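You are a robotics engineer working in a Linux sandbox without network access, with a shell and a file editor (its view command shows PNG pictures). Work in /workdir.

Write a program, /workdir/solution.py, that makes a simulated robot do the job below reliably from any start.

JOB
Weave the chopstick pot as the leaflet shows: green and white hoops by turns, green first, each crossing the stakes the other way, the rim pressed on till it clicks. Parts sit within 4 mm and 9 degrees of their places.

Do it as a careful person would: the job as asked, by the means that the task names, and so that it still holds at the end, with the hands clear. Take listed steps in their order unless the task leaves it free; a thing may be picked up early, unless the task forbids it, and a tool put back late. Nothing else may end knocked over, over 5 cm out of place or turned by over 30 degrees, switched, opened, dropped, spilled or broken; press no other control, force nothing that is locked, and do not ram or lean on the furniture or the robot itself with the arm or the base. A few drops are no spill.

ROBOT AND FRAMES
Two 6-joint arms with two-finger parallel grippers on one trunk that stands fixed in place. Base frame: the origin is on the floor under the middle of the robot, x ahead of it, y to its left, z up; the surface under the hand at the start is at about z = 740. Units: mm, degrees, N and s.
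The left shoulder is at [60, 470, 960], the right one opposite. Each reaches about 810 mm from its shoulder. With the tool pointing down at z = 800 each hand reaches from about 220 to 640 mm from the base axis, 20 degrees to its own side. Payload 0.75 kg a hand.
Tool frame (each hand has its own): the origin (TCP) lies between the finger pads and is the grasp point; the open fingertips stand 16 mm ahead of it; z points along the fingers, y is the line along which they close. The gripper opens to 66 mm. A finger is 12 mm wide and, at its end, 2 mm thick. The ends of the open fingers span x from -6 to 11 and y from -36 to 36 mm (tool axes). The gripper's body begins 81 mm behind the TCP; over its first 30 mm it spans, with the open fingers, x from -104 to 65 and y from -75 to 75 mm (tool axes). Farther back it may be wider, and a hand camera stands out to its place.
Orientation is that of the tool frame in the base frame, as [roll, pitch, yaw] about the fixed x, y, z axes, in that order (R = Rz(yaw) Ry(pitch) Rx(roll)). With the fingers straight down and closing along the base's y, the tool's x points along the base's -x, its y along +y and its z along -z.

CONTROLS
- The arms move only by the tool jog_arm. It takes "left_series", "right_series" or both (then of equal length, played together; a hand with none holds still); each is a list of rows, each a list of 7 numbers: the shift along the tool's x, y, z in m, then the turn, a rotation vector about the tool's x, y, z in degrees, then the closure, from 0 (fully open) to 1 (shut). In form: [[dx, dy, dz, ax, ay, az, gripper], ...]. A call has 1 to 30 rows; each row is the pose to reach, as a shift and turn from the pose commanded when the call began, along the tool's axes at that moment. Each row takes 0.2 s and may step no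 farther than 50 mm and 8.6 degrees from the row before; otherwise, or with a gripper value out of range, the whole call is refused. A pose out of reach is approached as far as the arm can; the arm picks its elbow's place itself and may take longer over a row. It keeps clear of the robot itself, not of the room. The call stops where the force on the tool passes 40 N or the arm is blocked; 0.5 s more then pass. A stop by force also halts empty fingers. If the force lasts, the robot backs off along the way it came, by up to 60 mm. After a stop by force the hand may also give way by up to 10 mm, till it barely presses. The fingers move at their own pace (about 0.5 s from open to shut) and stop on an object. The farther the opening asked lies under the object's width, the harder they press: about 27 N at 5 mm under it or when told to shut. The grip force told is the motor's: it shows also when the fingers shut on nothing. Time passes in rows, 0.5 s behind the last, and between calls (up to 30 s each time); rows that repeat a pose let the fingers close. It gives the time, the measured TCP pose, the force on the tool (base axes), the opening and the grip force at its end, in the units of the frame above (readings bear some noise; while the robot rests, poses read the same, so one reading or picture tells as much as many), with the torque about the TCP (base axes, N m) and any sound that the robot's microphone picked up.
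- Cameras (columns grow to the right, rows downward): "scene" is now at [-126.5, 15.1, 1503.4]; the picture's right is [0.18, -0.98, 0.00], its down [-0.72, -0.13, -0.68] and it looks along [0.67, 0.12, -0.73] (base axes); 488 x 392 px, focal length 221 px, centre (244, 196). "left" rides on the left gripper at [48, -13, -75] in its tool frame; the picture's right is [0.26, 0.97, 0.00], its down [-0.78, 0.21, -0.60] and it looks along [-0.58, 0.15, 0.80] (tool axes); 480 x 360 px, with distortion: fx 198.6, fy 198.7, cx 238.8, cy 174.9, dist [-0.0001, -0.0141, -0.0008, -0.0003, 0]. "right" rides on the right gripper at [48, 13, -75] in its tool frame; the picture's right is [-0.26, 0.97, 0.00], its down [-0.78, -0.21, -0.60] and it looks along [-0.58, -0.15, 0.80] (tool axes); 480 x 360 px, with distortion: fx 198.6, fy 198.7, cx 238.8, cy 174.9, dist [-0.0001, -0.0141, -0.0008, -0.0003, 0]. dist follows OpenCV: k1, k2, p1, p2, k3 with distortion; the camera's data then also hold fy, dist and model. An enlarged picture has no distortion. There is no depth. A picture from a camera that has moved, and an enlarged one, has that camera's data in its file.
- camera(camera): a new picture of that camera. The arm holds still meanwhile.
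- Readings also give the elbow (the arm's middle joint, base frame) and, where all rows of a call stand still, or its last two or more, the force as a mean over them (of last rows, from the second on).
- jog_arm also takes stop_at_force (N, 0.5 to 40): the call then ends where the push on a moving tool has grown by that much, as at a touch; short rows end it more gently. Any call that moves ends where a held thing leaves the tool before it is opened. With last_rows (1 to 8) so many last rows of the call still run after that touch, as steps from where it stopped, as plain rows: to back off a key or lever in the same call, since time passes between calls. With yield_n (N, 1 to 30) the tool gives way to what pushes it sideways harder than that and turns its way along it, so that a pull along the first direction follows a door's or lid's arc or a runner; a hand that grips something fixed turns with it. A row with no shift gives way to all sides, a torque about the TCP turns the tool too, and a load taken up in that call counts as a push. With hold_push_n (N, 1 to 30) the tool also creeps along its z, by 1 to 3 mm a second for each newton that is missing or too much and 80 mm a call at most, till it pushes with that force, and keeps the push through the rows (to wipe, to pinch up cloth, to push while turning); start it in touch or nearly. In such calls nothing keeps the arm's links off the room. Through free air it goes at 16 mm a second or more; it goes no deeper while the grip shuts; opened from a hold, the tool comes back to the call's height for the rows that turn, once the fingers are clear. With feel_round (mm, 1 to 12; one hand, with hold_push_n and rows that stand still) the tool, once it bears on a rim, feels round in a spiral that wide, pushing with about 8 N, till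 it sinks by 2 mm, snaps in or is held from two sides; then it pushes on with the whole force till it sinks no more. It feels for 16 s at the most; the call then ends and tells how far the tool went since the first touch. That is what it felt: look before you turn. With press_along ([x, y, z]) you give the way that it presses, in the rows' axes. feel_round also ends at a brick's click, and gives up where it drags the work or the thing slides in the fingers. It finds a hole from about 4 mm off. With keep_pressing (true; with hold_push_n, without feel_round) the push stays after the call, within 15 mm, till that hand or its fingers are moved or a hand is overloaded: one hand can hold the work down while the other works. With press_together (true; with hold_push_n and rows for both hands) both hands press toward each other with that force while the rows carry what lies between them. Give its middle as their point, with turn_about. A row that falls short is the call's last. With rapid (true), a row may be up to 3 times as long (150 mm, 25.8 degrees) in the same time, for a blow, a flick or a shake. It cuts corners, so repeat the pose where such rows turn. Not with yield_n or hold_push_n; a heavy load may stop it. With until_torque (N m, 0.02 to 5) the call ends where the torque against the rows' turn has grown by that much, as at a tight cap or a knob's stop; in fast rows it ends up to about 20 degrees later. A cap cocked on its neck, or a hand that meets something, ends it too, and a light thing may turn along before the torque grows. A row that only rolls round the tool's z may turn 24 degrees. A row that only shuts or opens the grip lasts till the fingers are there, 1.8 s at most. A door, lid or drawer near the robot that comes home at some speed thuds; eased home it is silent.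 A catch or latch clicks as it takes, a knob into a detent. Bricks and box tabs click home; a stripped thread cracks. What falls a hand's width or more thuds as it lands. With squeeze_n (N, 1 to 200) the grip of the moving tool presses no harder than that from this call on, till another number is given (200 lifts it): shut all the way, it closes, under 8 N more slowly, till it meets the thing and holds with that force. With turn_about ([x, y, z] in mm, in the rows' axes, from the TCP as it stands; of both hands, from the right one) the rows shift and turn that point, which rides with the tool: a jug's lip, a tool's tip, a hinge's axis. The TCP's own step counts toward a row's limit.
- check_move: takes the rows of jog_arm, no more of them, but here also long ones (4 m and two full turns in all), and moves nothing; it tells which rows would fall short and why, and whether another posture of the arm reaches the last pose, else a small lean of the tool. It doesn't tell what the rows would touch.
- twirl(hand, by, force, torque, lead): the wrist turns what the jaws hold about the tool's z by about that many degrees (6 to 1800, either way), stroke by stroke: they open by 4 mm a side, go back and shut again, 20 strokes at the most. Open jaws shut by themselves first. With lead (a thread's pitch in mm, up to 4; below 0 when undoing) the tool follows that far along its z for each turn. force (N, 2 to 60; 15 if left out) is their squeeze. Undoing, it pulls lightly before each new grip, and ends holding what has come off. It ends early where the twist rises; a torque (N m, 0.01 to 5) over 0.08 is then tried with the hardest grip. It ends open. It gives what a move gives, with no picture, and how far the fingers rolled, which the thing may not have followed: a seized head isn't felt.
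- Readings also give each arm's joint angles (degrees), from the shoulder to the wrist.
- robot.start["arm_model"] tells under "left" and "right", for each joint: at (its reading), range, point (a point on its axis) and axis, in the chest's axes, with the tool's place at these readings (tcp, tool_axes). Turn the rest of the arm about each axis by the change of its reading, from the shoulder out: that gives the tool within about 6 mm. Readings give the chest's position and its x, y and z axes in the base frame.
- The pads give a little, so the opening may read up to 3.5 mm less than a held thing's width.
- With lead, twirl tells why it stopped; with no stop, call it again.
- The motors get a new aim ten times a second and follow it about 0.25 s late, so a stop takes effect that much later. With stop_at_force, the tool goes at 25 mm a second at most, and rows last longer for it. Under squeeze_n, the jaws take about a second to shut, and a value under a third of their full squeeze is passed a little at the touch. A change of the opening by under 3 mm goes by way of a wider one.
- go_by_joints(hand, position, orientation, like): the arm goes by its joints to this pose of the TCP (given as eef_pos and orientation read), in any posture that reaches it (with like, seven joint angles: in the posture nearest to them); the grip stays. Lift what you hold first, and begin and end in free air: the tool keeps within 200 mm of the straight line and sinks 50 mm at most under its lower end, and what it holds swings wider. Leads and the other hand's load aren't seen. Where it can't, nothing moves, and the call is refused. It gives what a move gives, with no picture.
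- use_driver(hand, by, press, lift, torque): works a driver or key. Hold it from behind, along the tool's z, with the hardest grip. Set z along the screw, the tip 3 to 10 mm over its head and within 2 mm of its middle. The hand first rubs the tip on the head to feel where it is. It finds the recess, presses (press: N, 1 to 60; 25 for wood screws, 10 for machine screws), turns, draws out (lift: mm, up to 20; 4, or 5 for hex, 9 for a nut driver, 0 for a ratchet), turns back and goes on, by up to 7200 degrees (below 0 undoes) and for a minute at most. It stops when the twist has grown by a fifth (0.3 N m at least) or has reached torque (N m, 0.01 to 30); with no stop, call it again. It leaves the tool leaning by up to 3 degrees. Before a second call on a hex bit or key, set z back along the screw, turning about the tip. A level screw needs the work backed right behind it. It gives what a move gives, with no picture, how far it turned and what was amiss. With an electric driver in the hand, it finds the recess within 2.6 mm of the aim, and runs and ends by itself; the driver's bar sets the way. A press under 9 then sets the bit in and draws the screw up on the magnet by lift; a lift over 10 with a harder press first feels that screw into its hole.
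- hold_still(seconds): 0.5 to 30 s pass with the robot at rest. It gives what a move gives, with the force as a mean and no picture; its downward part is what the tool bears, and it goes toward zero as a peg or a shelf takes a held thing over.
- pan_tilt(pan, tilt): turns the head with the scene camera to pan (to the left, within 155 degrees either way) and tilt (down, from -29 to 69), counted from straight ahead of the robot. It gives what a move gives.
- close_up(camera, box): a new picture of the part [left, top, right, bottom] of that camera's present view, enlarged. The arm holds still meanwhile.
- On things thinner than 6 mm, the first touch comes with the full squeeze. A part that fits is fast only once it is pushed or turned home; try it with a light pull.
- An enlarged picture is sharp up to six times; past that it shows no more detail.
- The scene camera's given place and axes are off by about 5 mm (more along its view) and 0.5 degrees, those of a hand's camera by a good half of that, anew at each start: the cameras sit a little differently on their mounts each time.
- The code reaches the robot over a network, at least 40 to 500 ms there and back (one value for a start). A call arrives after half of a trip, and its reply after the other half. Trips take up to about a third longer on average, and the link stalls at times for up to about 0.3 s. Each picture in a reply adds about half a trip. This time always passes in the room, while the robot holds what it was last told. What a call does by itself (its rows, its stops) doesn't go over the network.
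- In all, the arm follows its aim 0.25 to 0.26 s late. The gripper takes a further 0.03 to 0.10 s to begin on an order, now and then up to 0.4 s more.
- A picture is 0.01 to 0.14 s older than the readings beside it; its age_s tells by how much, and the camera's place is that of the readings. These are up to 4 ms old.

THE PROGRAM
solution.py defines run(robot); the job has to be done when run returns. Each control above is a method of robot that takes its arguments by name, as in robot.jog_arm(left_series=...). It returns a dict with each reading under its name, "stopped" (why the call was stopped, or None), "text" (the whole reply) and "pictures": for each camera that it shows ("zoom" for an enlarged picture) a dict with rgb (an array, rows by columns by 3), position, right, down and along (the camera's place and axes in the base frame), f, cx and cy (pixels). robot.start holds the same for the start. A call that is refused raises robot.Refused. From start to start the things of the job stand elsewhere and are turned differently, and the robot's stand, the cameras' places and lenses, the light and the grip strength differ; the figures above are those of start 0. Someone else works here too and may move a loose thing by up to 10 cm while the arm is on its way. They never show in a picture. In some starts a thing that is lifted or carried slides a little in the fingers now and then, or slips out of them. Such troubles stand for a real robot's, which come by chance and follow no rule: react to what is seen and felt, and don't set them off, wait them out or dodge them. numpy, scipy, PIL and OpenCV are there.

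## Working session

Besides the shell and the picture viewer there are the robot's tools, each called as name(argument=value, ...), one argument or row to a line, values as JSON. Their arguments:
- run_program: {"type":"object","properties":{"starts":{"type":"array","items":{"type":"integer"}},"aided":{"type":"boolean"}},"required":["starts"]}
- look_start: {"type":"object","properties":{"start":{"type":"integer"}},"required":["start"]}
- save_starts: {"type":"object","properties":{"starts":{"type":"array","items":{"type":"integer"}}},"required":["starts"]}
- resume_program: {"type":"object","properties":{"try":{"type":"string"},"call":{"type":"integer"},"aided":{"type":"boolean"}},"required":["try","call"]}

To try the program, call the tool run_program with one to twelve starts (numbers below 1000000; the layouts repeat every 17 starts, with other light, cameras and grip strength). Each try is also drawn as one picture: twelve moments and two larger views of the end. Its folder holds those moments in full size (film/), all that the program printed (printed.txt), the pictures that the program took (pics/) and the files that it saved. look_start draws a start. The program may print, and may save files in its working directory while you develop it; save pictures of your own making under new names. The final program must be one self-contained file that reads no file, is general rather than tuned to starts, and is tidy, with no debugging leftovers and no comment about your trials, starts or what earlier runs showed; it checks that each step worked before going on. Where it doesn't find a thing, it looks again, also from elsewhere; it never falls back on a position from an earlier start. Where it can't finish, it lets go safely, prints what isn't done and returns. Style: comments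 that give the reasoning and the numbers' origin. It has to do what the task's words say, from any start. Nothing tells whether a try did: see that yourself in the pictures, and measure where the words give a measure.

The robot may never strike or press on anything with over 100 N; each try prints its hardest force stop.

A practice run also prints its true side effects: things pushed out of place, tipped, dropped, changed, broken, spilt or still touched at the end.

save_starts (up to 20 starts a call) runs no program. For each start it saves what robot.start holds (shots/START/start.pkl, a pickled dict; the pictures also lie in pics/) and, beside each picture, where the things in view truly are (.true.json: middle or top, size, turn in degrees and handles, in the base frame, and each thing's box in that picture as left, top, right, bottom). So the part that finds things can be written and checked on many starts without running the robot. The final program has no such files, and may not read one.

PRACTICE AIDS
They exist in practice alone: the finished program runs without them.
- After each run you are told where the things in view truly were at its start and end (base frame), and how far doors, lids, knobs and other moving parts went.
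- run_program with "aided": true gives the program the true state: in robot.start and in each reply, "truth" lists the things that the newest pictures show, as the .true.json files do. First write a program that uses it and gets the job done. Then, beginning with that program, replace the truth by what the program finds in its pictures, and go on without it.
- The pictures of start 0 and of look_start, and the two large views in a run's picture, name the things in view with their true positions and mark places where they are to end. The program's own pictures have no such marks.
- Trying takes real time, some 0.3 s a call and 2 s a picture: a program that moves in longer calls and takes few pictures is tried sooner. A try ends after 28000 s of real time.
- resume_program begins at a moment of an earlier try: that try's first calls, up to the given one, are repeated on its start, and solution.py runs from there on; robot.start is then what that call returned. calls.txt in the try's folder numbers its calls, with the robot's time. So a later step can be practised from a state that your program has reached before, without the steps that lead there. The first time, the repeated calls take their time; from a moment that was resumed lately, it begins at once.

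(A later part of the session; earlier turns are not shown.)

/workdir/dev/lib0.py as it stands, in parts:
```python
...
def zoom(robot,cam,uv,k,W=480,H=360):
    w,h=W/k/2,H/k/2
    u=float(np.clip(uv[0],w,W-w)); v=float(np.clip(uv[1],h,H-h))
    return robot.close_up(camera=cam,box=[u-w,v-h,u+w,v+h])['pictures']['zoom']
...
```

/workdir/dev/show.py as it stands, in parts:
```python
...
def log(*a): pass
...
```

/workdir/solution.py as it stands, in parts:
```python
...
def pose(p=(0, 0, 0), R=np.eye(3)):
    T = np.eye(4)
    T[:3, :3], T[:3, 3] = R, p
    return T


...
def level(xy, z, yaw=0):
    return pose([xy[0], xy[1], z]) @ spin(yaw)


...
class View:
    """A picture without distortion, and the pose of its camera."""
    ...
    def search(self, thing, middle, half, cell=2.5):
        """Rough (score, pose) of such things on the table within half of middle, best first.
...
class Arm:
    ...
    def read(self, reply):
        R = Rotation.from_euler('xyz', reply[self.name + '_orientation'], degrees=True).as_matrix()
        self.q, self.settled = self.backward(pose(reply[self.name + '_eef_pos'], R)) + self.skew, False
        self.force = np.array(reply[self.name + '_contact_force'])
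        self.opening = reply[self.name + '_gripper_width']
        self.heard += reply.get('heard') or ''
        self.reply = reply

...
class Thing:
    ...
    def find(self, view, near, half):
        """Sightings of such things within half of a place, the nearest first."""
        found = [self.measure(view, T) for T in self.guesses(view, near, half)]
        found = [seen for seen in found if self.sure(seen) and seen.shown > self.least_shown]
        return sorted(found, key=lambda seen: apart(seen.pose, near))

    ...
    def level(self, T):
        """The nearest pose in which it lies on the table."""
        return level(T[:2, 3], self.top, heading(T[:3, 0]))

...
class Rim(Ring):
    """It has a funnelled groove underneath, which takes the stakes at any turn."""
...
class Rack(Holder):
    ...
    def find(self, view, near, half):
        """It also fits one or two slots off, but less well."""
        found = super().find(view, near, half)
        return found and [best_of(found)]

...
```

View /workdir/runs/028_start52/film.png

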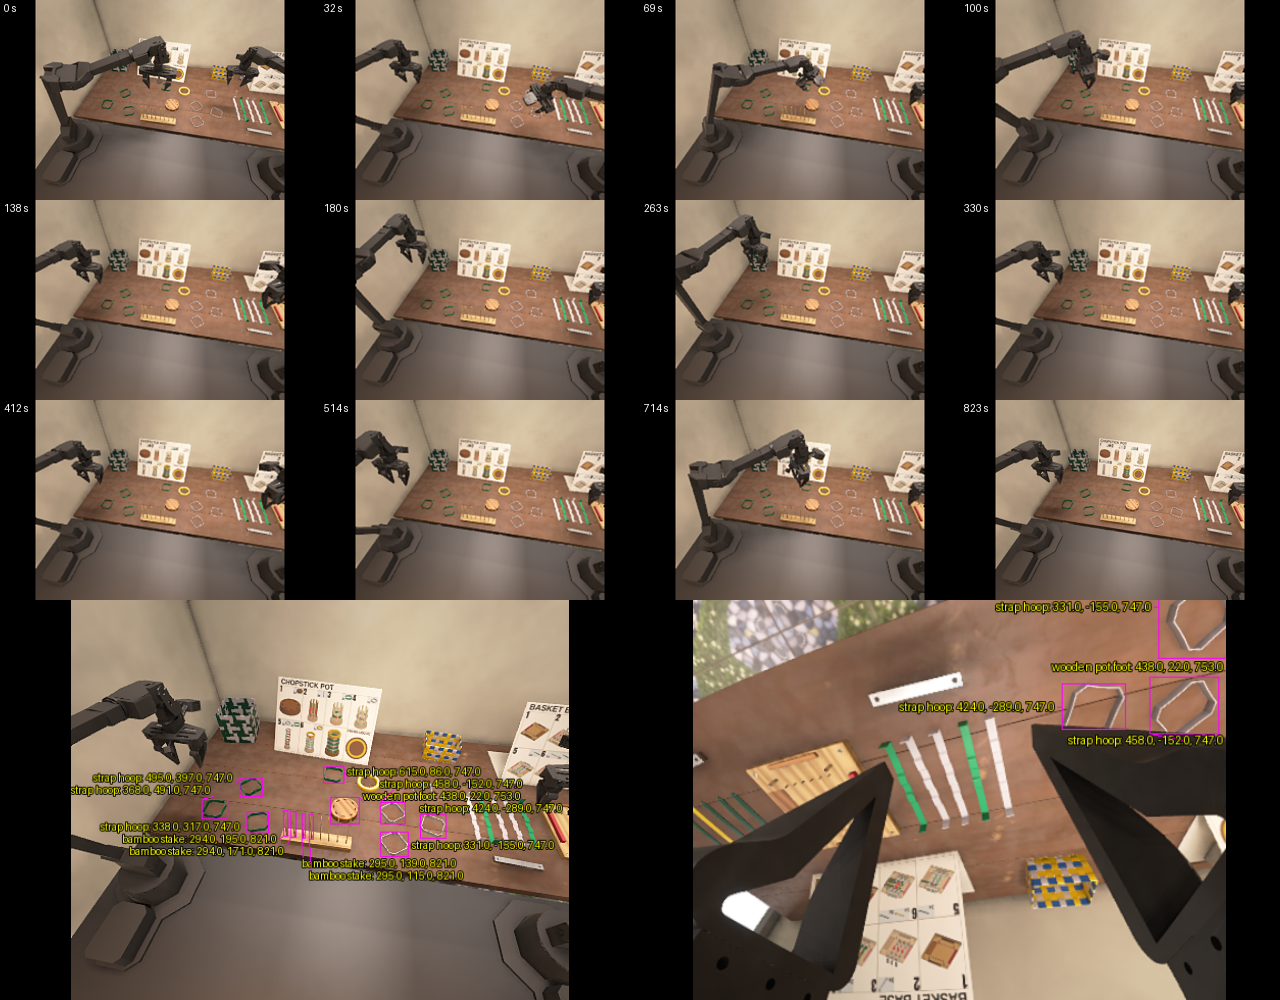

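```bash
cd /workdir && cat runs/028_start52/pics/006_zoom.json; ls runs/028_start52/pics/*zoom.png | head -40 | xargs -n1 basename | tr '\n' ' '; ls dev; python3 - <<'PY'
import glob,cv2,numpy as np
fs=sorted(glob.glob('/workdir/runs/028_start52/pics/*zoom.png'))[:30]
ims=[]
for f in fs:
    im=cv2.resize(cv2.imread(f),(320,240)); cv2.putText(im,f[-12:-9],(4,16),0,.6,(0,255,255),2); ims.append(im)
cv2.imwrite('/tmp/m.png',np.vstack([np.hstack(ims[i:i+5]) for i in range(0,30,5)]))
PY
```

```text
{"position": [387.4, -230.7, 1167.6], "right": [-0.3674, 0.9298, -0.024], "down": [0.7885, 0.3251, 0.5221], "along": [0.4932, 0.1729, -0.8525], "f": 368.9, "cx": 213.0, "cy": 332.2, "age_s": 0.043}006_zoom.png 007_zoom.png 010_zoom.png 013_zoom.png 017_zoom.png 020_zoom.png 023_zoom.png 027_zoom.png 029_zoom.png 032_zoom.png 035_zoom.png 039_zoom.png 042_zoom.png 044_zoom.png 047_zoom.png 050_zoom.png 052_zoom.png 056_zoom.png 059_zoom.png 061_zoom.png 064_zoom.png 066_zoom.png 069_zoom.png 071_zoom.png 075_zoom.png 077_zoom.png 080_zoom.png 082_zoom.png 084_zoom.png 087_zoom.png 089_zoom.png 091_zoom.png 094_zoom.png 098_zoom.png 101_zoom.png 103_zoom.png 107_zoom.png 109_zoom.png 111_zoom.png 114_zoom.png arm1.py
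bundle.py
dbg.py
e1.py
e10.py
e11.py
e2.py
e3.py
e4.py
e5.py
e6.py
e7.py
e8.py
e9.py
find_test.py
fingers.py
hooks.py
layouts.py
lib0.py
montage.py
moves.py
pecks.py
plan_test.py
pot_bench.py
rec.py
rim_bench.py
rims.pkl
show.py
slides.py
tail.py
undef.py
vis0.py
```

View /tmp/m.png

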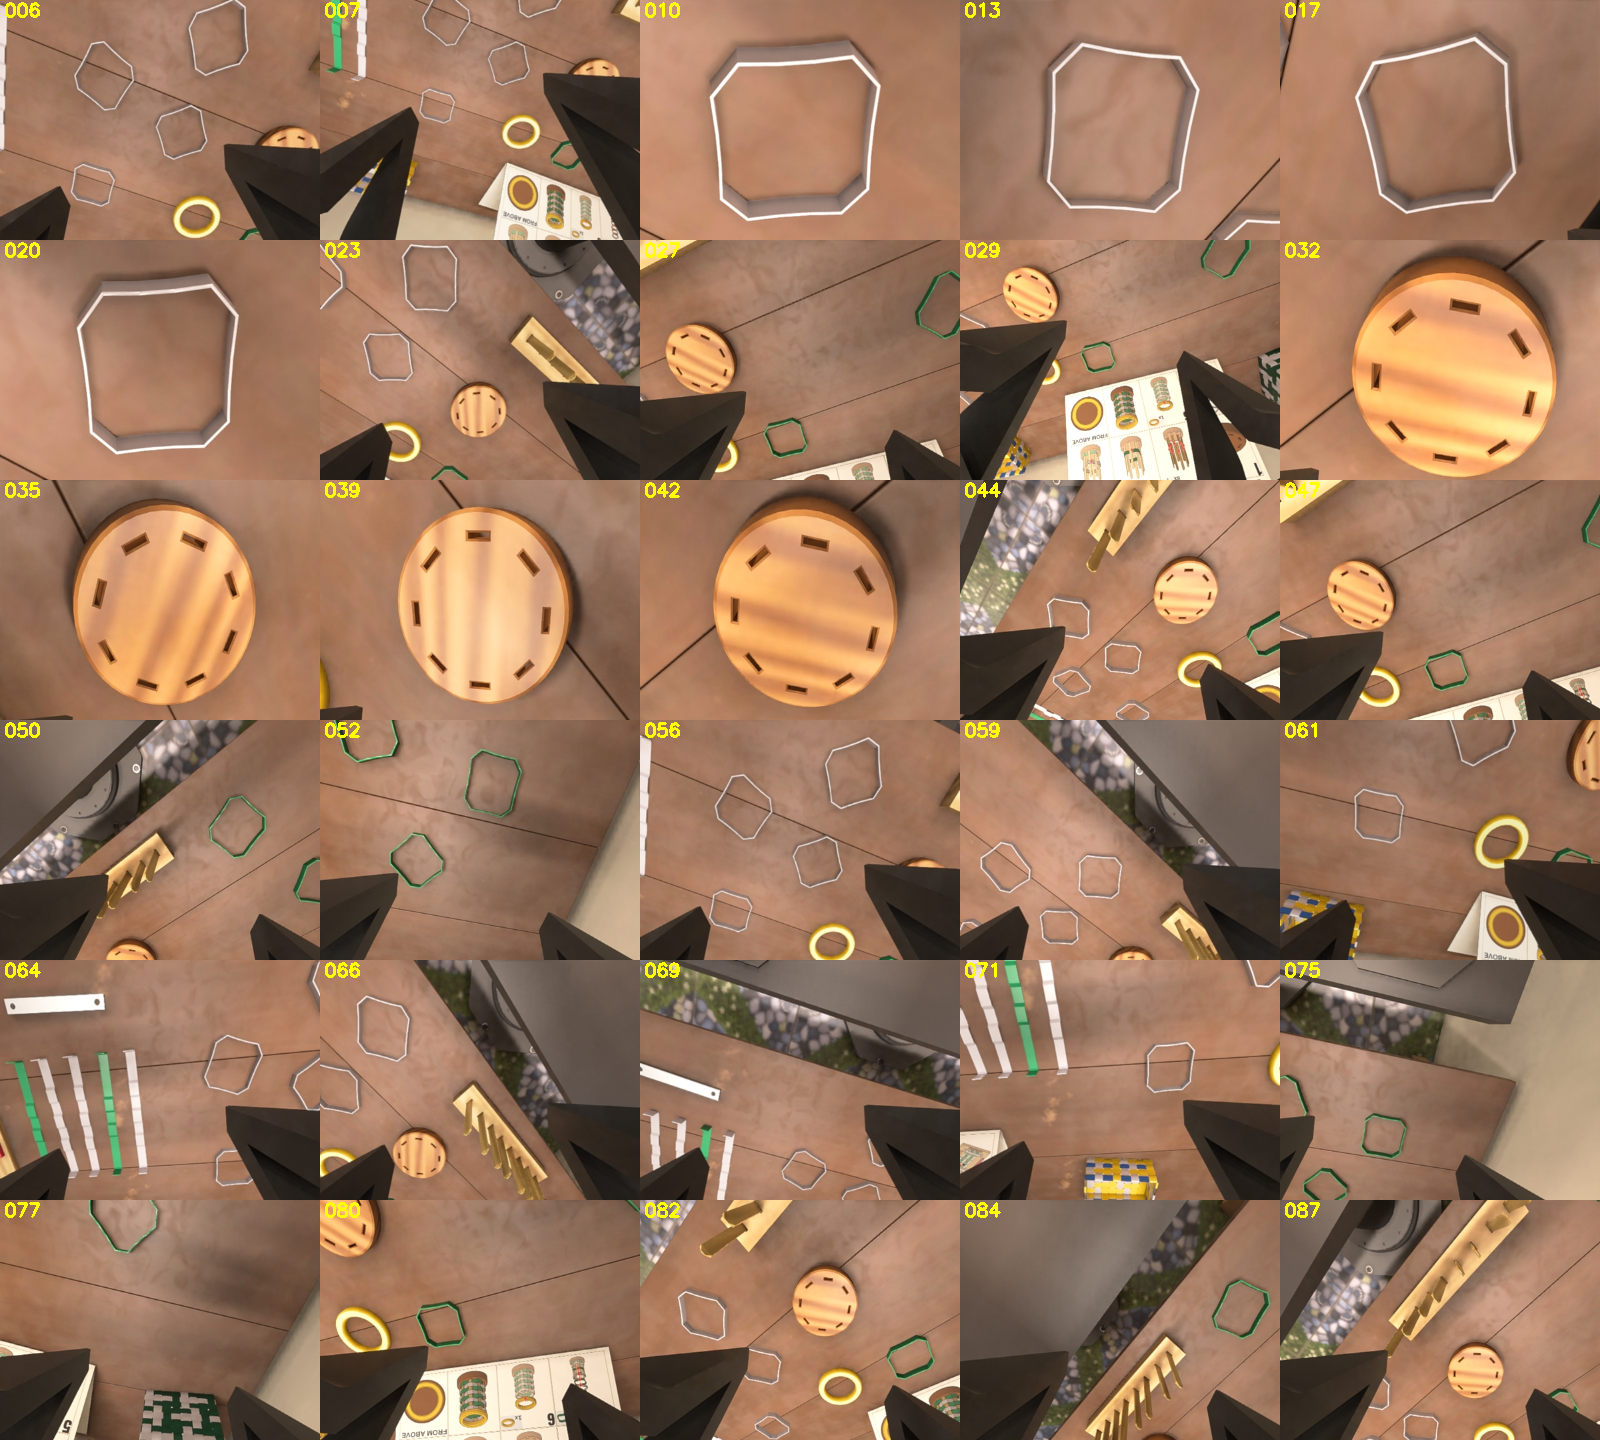

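```bash
cd /workdir && cat dev/find_test.py | head -60; cat > /tmp/ld.py <<'PY'
import sys,json,cv2,numpy as np,importlib.util
def load(path='/workdir/solution.py'):
    spec=importlib.util.spec_from_file_location('S',path); S=importlib.util.module_from_spec(spec); spec.loader.exec_module(S); return S
def pic(f):
    d=json.load(open(f[:-4]+'.json')); d['rgb']=cv2.imread(f)[...,::-1].copy(); return d
PY
python3 - <<'PY'
exec(open('/tmp/ld.py').read())
S=load()
ims=[]
for n in (7,56,61,80,82):
    v=S.View(pic(f'runs/028_start52/pics/{n:03d}_zoom.png'))
    near=S.level((590,-30),755)
    r=S.Rim()
    print(n,[(round(float(s),2),T[:2,3].round()) for s,T in v.search(r,near[:3,3],230)])
    print('   ',[(s.pose[:3,3].round(),round(s.share,2),round(s.shown,2)) for s in r.find(v,near,230)])
    t=v.log@np.float32(r.hue)
    ims.append(np.vstack([v.rgb[...,::-1],cv2.applyColorMap(np.uint8(np.clip(t*170,0,255)),cv2.COLORMAP_JET)]))
cv2.imwrite('/tmp/m.png',np.hstack(ims[1:]))
PY
```

```text
exec(open('/workdir/dev/show.py').read().split("if __name__")[0])
sys.path.insert(0,'/workdir/dev'); from layouts import things
ims=[]
for s in (15,11,4,5,9,13,3):
    R=pickle.load(open(f'runs/012_start{s}/rec.pkl','rb')) if s!=3 else [dict(d,xy=d['spot'][:2,3]) for d in load('016_start3') if d['tag']=='over'][:6]
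    out={}
    for i,d in enumerate(R):
        v=mk(d)
        for t in (Rack(range(8)),White()):
            if t.name=='rack' and d['arm']!='left': continue
            for seen in t.find(v,level(d['xy'],755),230): out.setdefault(t.name,[]).append('%d,%d:%.2f'%(*seen.pose[:2,3],seen.share))
    print(s,np.mean([t['centre'] for t in things(s) if 'stake' in t['name']],0)[:2],out)
7 [(0.55, array([570., -58.]))]
    []
56 [(0.41, array([570., -58.]))]
    [(array([571., -57., 773.]), np.float64(0.76), np.float64(0.86))]
61 [(0.74, array([575., -65.]))]
    []
80 [(0.62, array([590., -78.]))]
    []
82 [(0.62, array([585., -88.]))]
    []
```

View /tmp/m.png

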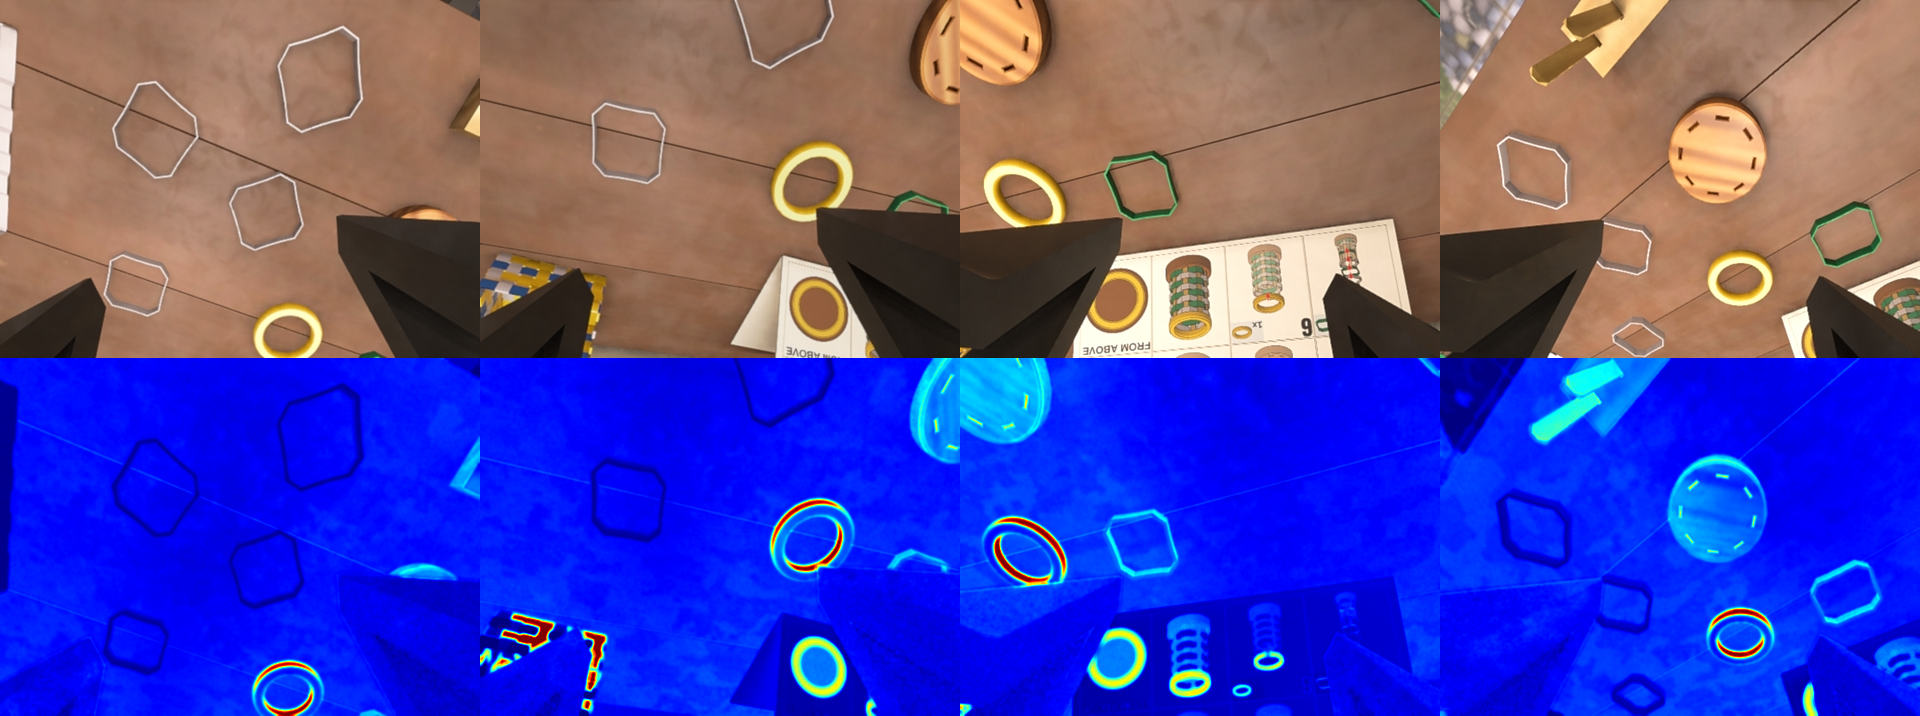

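View /workdir/runs/028_start45/film.png

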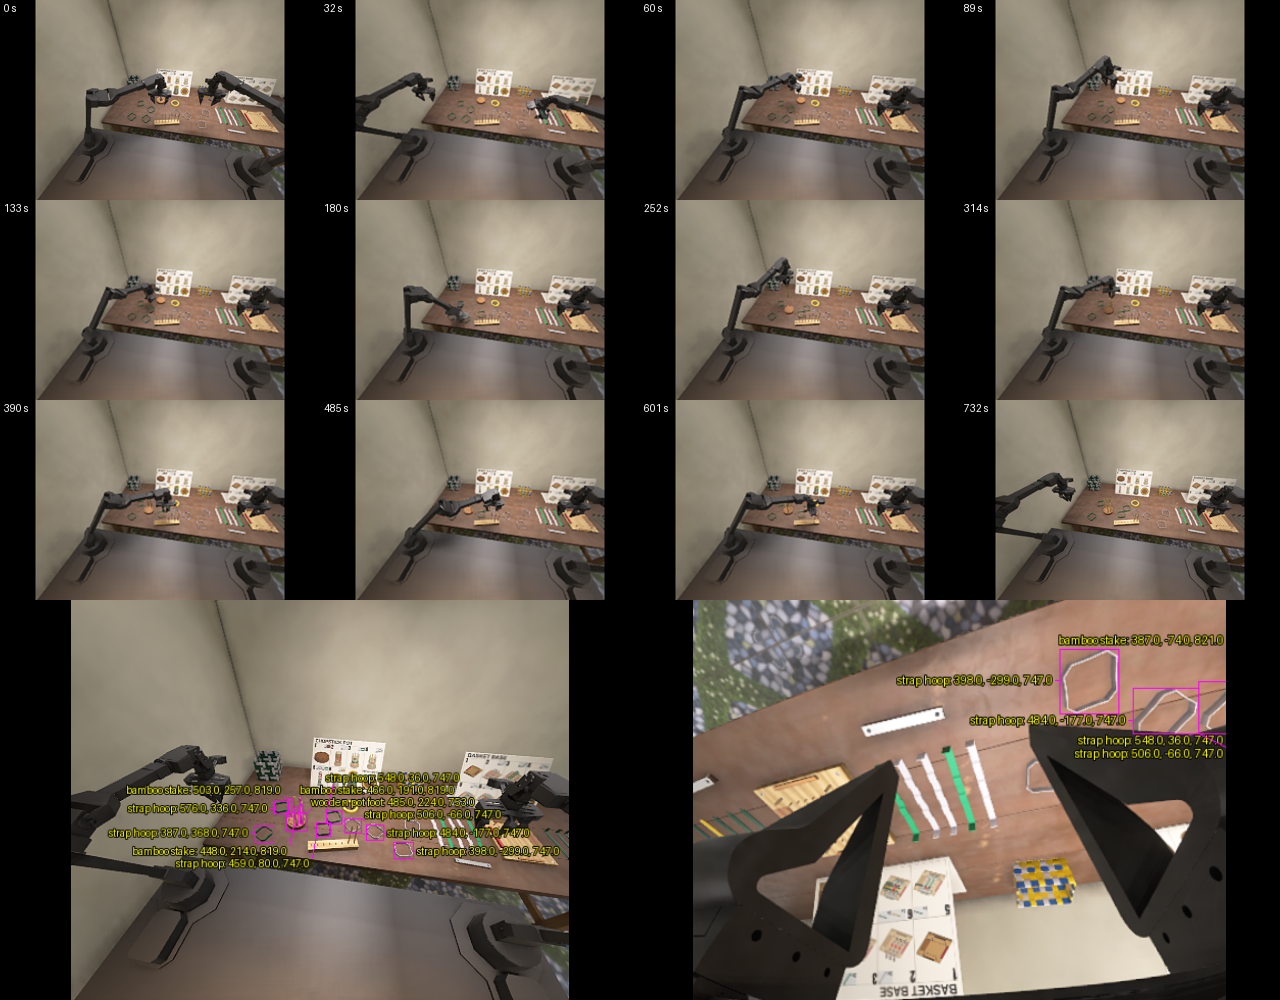

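```bash
cd /workdir && cat > /tmp/sheet.py <<'PY'
import glob,cv2,numpy as np,sys
run,a,b=sys.argv[1],int(sys.argv[2]),int(sys.argv[3]); W=int(sys.argv[4]) if len(sys.argv)>4 else 320
fs=[f for f in sorted(glob.glob(f'/workdir/runs/{run}/pics/*zoom.png')) if a<=int(f.split('/')[-1].split('_')[0])<=b]
ims=[]
for f in fs:
    im=cv2.resize(cv2.imread(f),(W,W*3//4),interpolation=cv2.INTER_AREA); cv2.putText(im,f.split('/')[-1].split('_')[0],(4,16),0,.6,(0,255,255),2); ims.append(im)
n=1600//W
while len(ims)%n: ims.append(ims[0]*0)
cv2.imwrite('/tmp/m2.png',np.vstack([np.hstack(ims[i:i+n]) for i in range(0,len(ims),n)]))
print(len(fs))
PY
sed -n 255,330p runs/028_start45/calls.txt | awk '{printf "%s:%s:%s ",$1,$2,substr($4,1,2)}'; ls runs/028_start45/pics/*zoom.png | xargs -n1 basename | tail -36| tr '\n' ' '; python3 /tmp/sheet.py 028_start45 380 999
```

```text
255:517.9:jo 256:518.0:cl 257:518.1:cl 258:520.7:jo 259:520.8:cl 260:520.8:cl 261:523.8:jo 262:526.0:jo 263:528.1:jo 264:528.2:cl 265:530.6:jo 266:530.7:cl 267:533.1:jo 268:535.1:jo 269:537.3:jo 270:538.6:jo 271:540.6:jo 272:540.7:cl 273:541.5:cl 274:545.9:jo 275:545.9:cl 276:546.5:cl 277:548.1:jo 278:550.3:jo 279:552.1:jo 280:553.5:jo 281:554.8:jo 282:558.4:jo 283:559.2:go 284:561.6:jo 285:561.6:cl 286:568.4:jo 287:568.4:cl 288:569.0:cl 289:570.6:jo 290:572.8:jo 291:575.0:jo 292:576.8:jo 293:578.1:jo 294:579.5:jo 295:583.1:jo 296:583.9:go 297:586.5:jo 298:586.5:cl 299:593.2:jo 300:593.2:cl 301:593.9:cl 302:595.5:jo 303:597.7:jo 304:599.4:jo 305:600.8:jo 306:602.2:jo 307:605.8:jo 308:606.6:go 309:609.2:jo 310:609.2:cl 311:615.9:jo 312:615.9:cl 313:616.4:cl 314:618.0:jo 315:620.4:jo 316:622.6:jo 317:624.8:jo 318:626.6:jo 319:627.9:jo 320:629.3:jo 321:632.9:jo 322:633.7:go 323:636.1:jo 324:636.2:cl 325:642.8:jo 326:642.8:cl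 327:643.4:cl 328:645.0:jo 329:647.1:jo 330:648.9:jo 284_zoom.png 285_zoom.png 286_zoom.png 290_zoom.png 292_zoom.png 294_zoom.png 295_zoom.png 297_zoom.png 298_zoom.png 302_zoom.png 304_zoom.png 311_zoom.png 312_zoom.png 314_zoom.png 315_zoom.png 324_zoom.png 326_zoom.png 327_zoom.png 338_zoom.png 340_zoom.png 341_zoom.png 351_zoom.png 353_zoom.png 354_zoom.png 366_zoom.png 368_zoom.png 369_zoom.png 378_zoom.png 380_zoom.png 381_zoom.png 392_zoom.png 394_zoom.png 395_zoom.png 405_zoom.png 407_zoom.png 408_zoom.png 8
```

```bash
cd /workdir && python3 /tmp/sheet.py 028_start45 260 999 266
```

```text
43
```

View /tmp/m2.png

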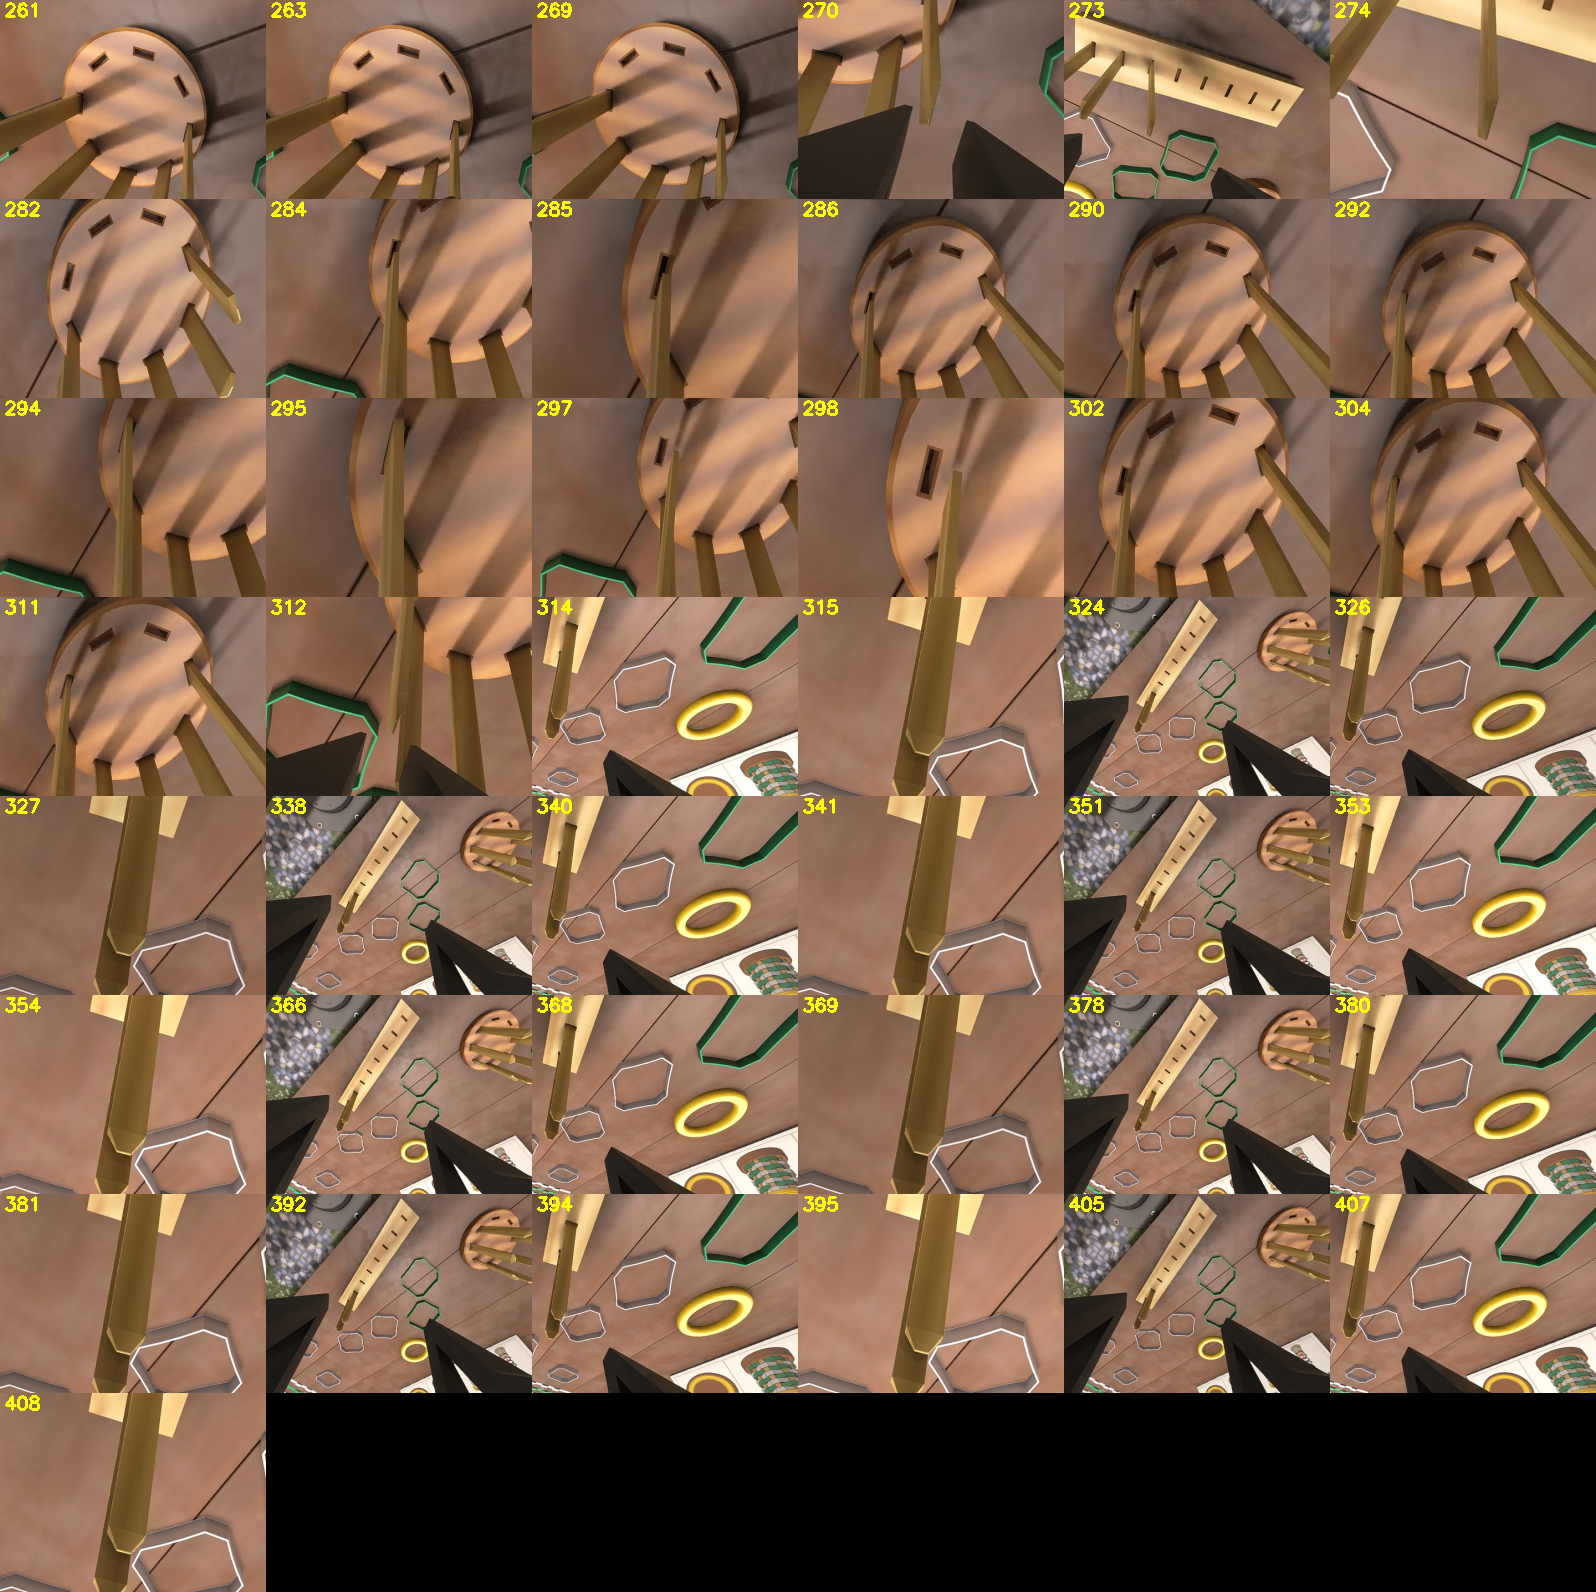

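```bash
cd /workdir && ls runs/028_start43/pics/*zoom.png | xargs -n1 basename | sed 's/_zoom.png//' | tr '\n' ' '; python3 /tmp/sheet.py 028_start43 270 420 200
```

```text
006 007 010 012 016 019 022 026 027 030 033 037 040 042 045 048 050 055 059 062 064 078 085 088 090 101 103 104 115 117 118 119 126 128 130 131 132 135 136 139 141 142 143 145 146 152 154 156 163 164 168 169 176 179 180 181 187 194 201 207 209 210 211 213 214 221 226 229 235 236 238 239 250 252 253 254 261 266 268 275 276 278 279 289 291 292 293 297 304 307 309 315 316 319 320 330 332 333 334 340 342 348 349 351 352 360 362 363 364 370 373 375 376 378 380 381 387 391 393 394 395 397 398 405 407 408 409 411 412 418 424 431 437 443 445 452 453 455 456 467 469 470 471 478 480 482 484 485 487 488 494 500 504 506 508 510 511 513 514 518 524 530 537 541 543 544 545 547 548 554 560 564 566 568 570 571 573 574 576 578 580 582 583 585 586 588 594 601 603 605 606 608 609 615 621 626 633 639 644 646 648 649 651 652 658 660 667 670 672 674 675 677 678 682 683 687 689 690 694 697 698 702 704 705 709 711 712 716 719 720 724 726 727 51
```

View /tmp/m2.png

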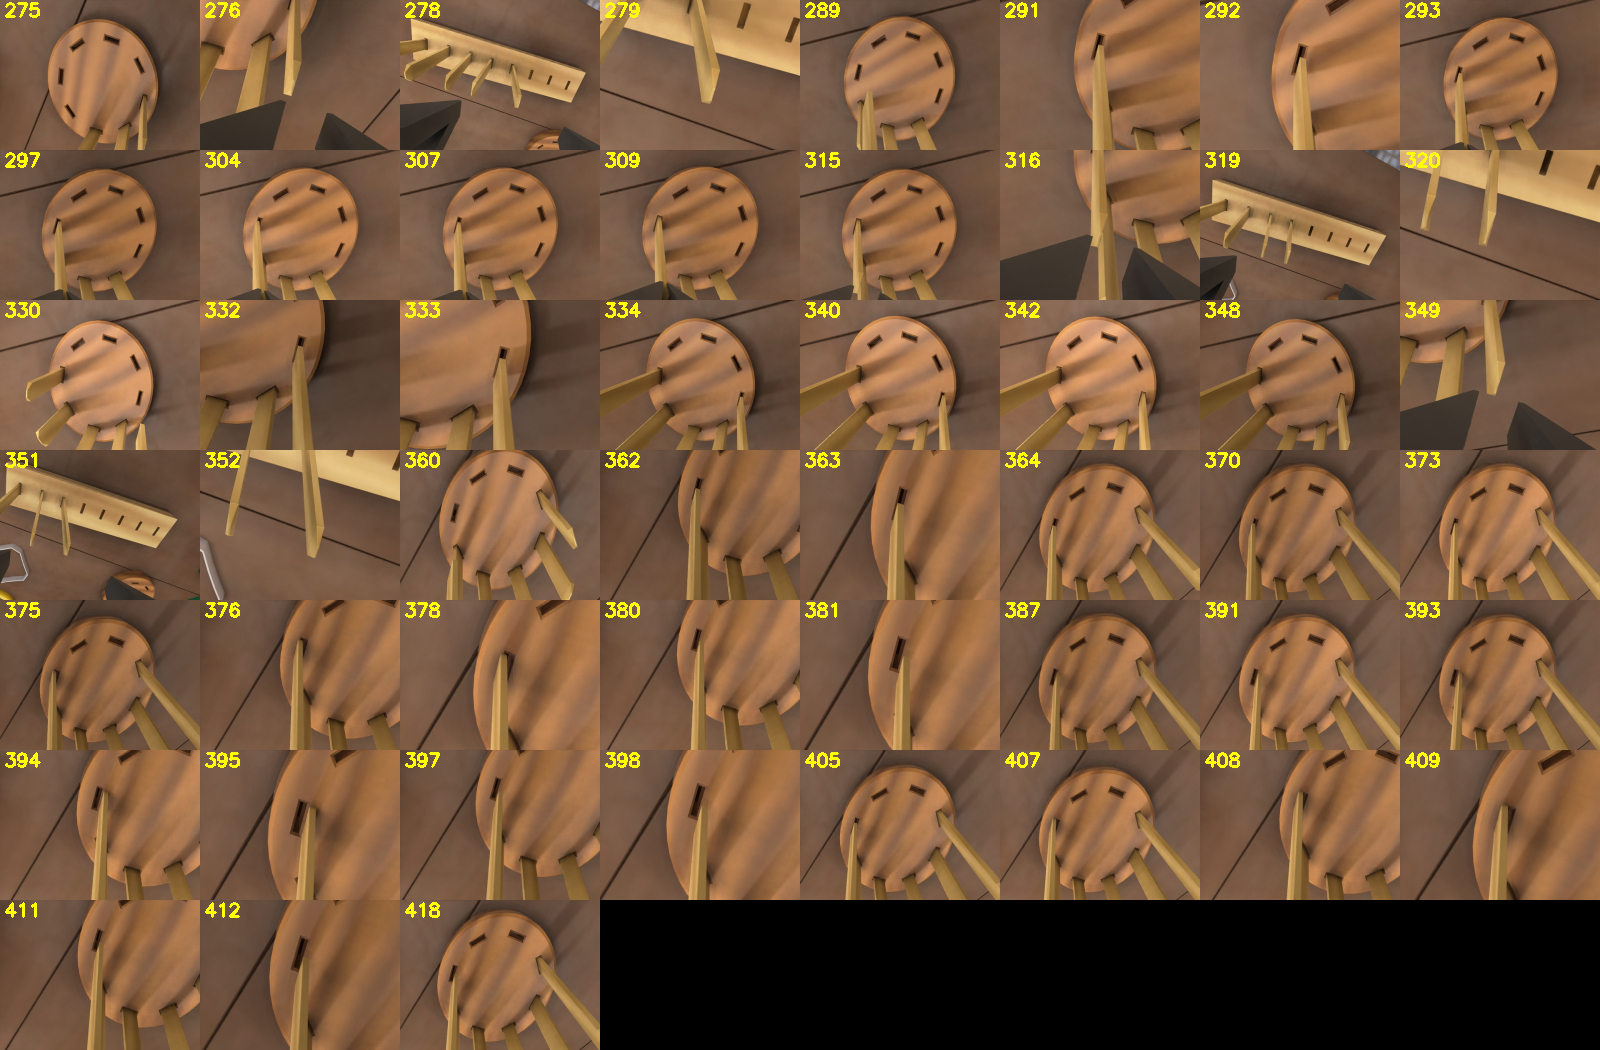

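```bash
cd /workdir && python3 /tmp/sheet.py 028_start43 440 999 160
```

```text
100
```

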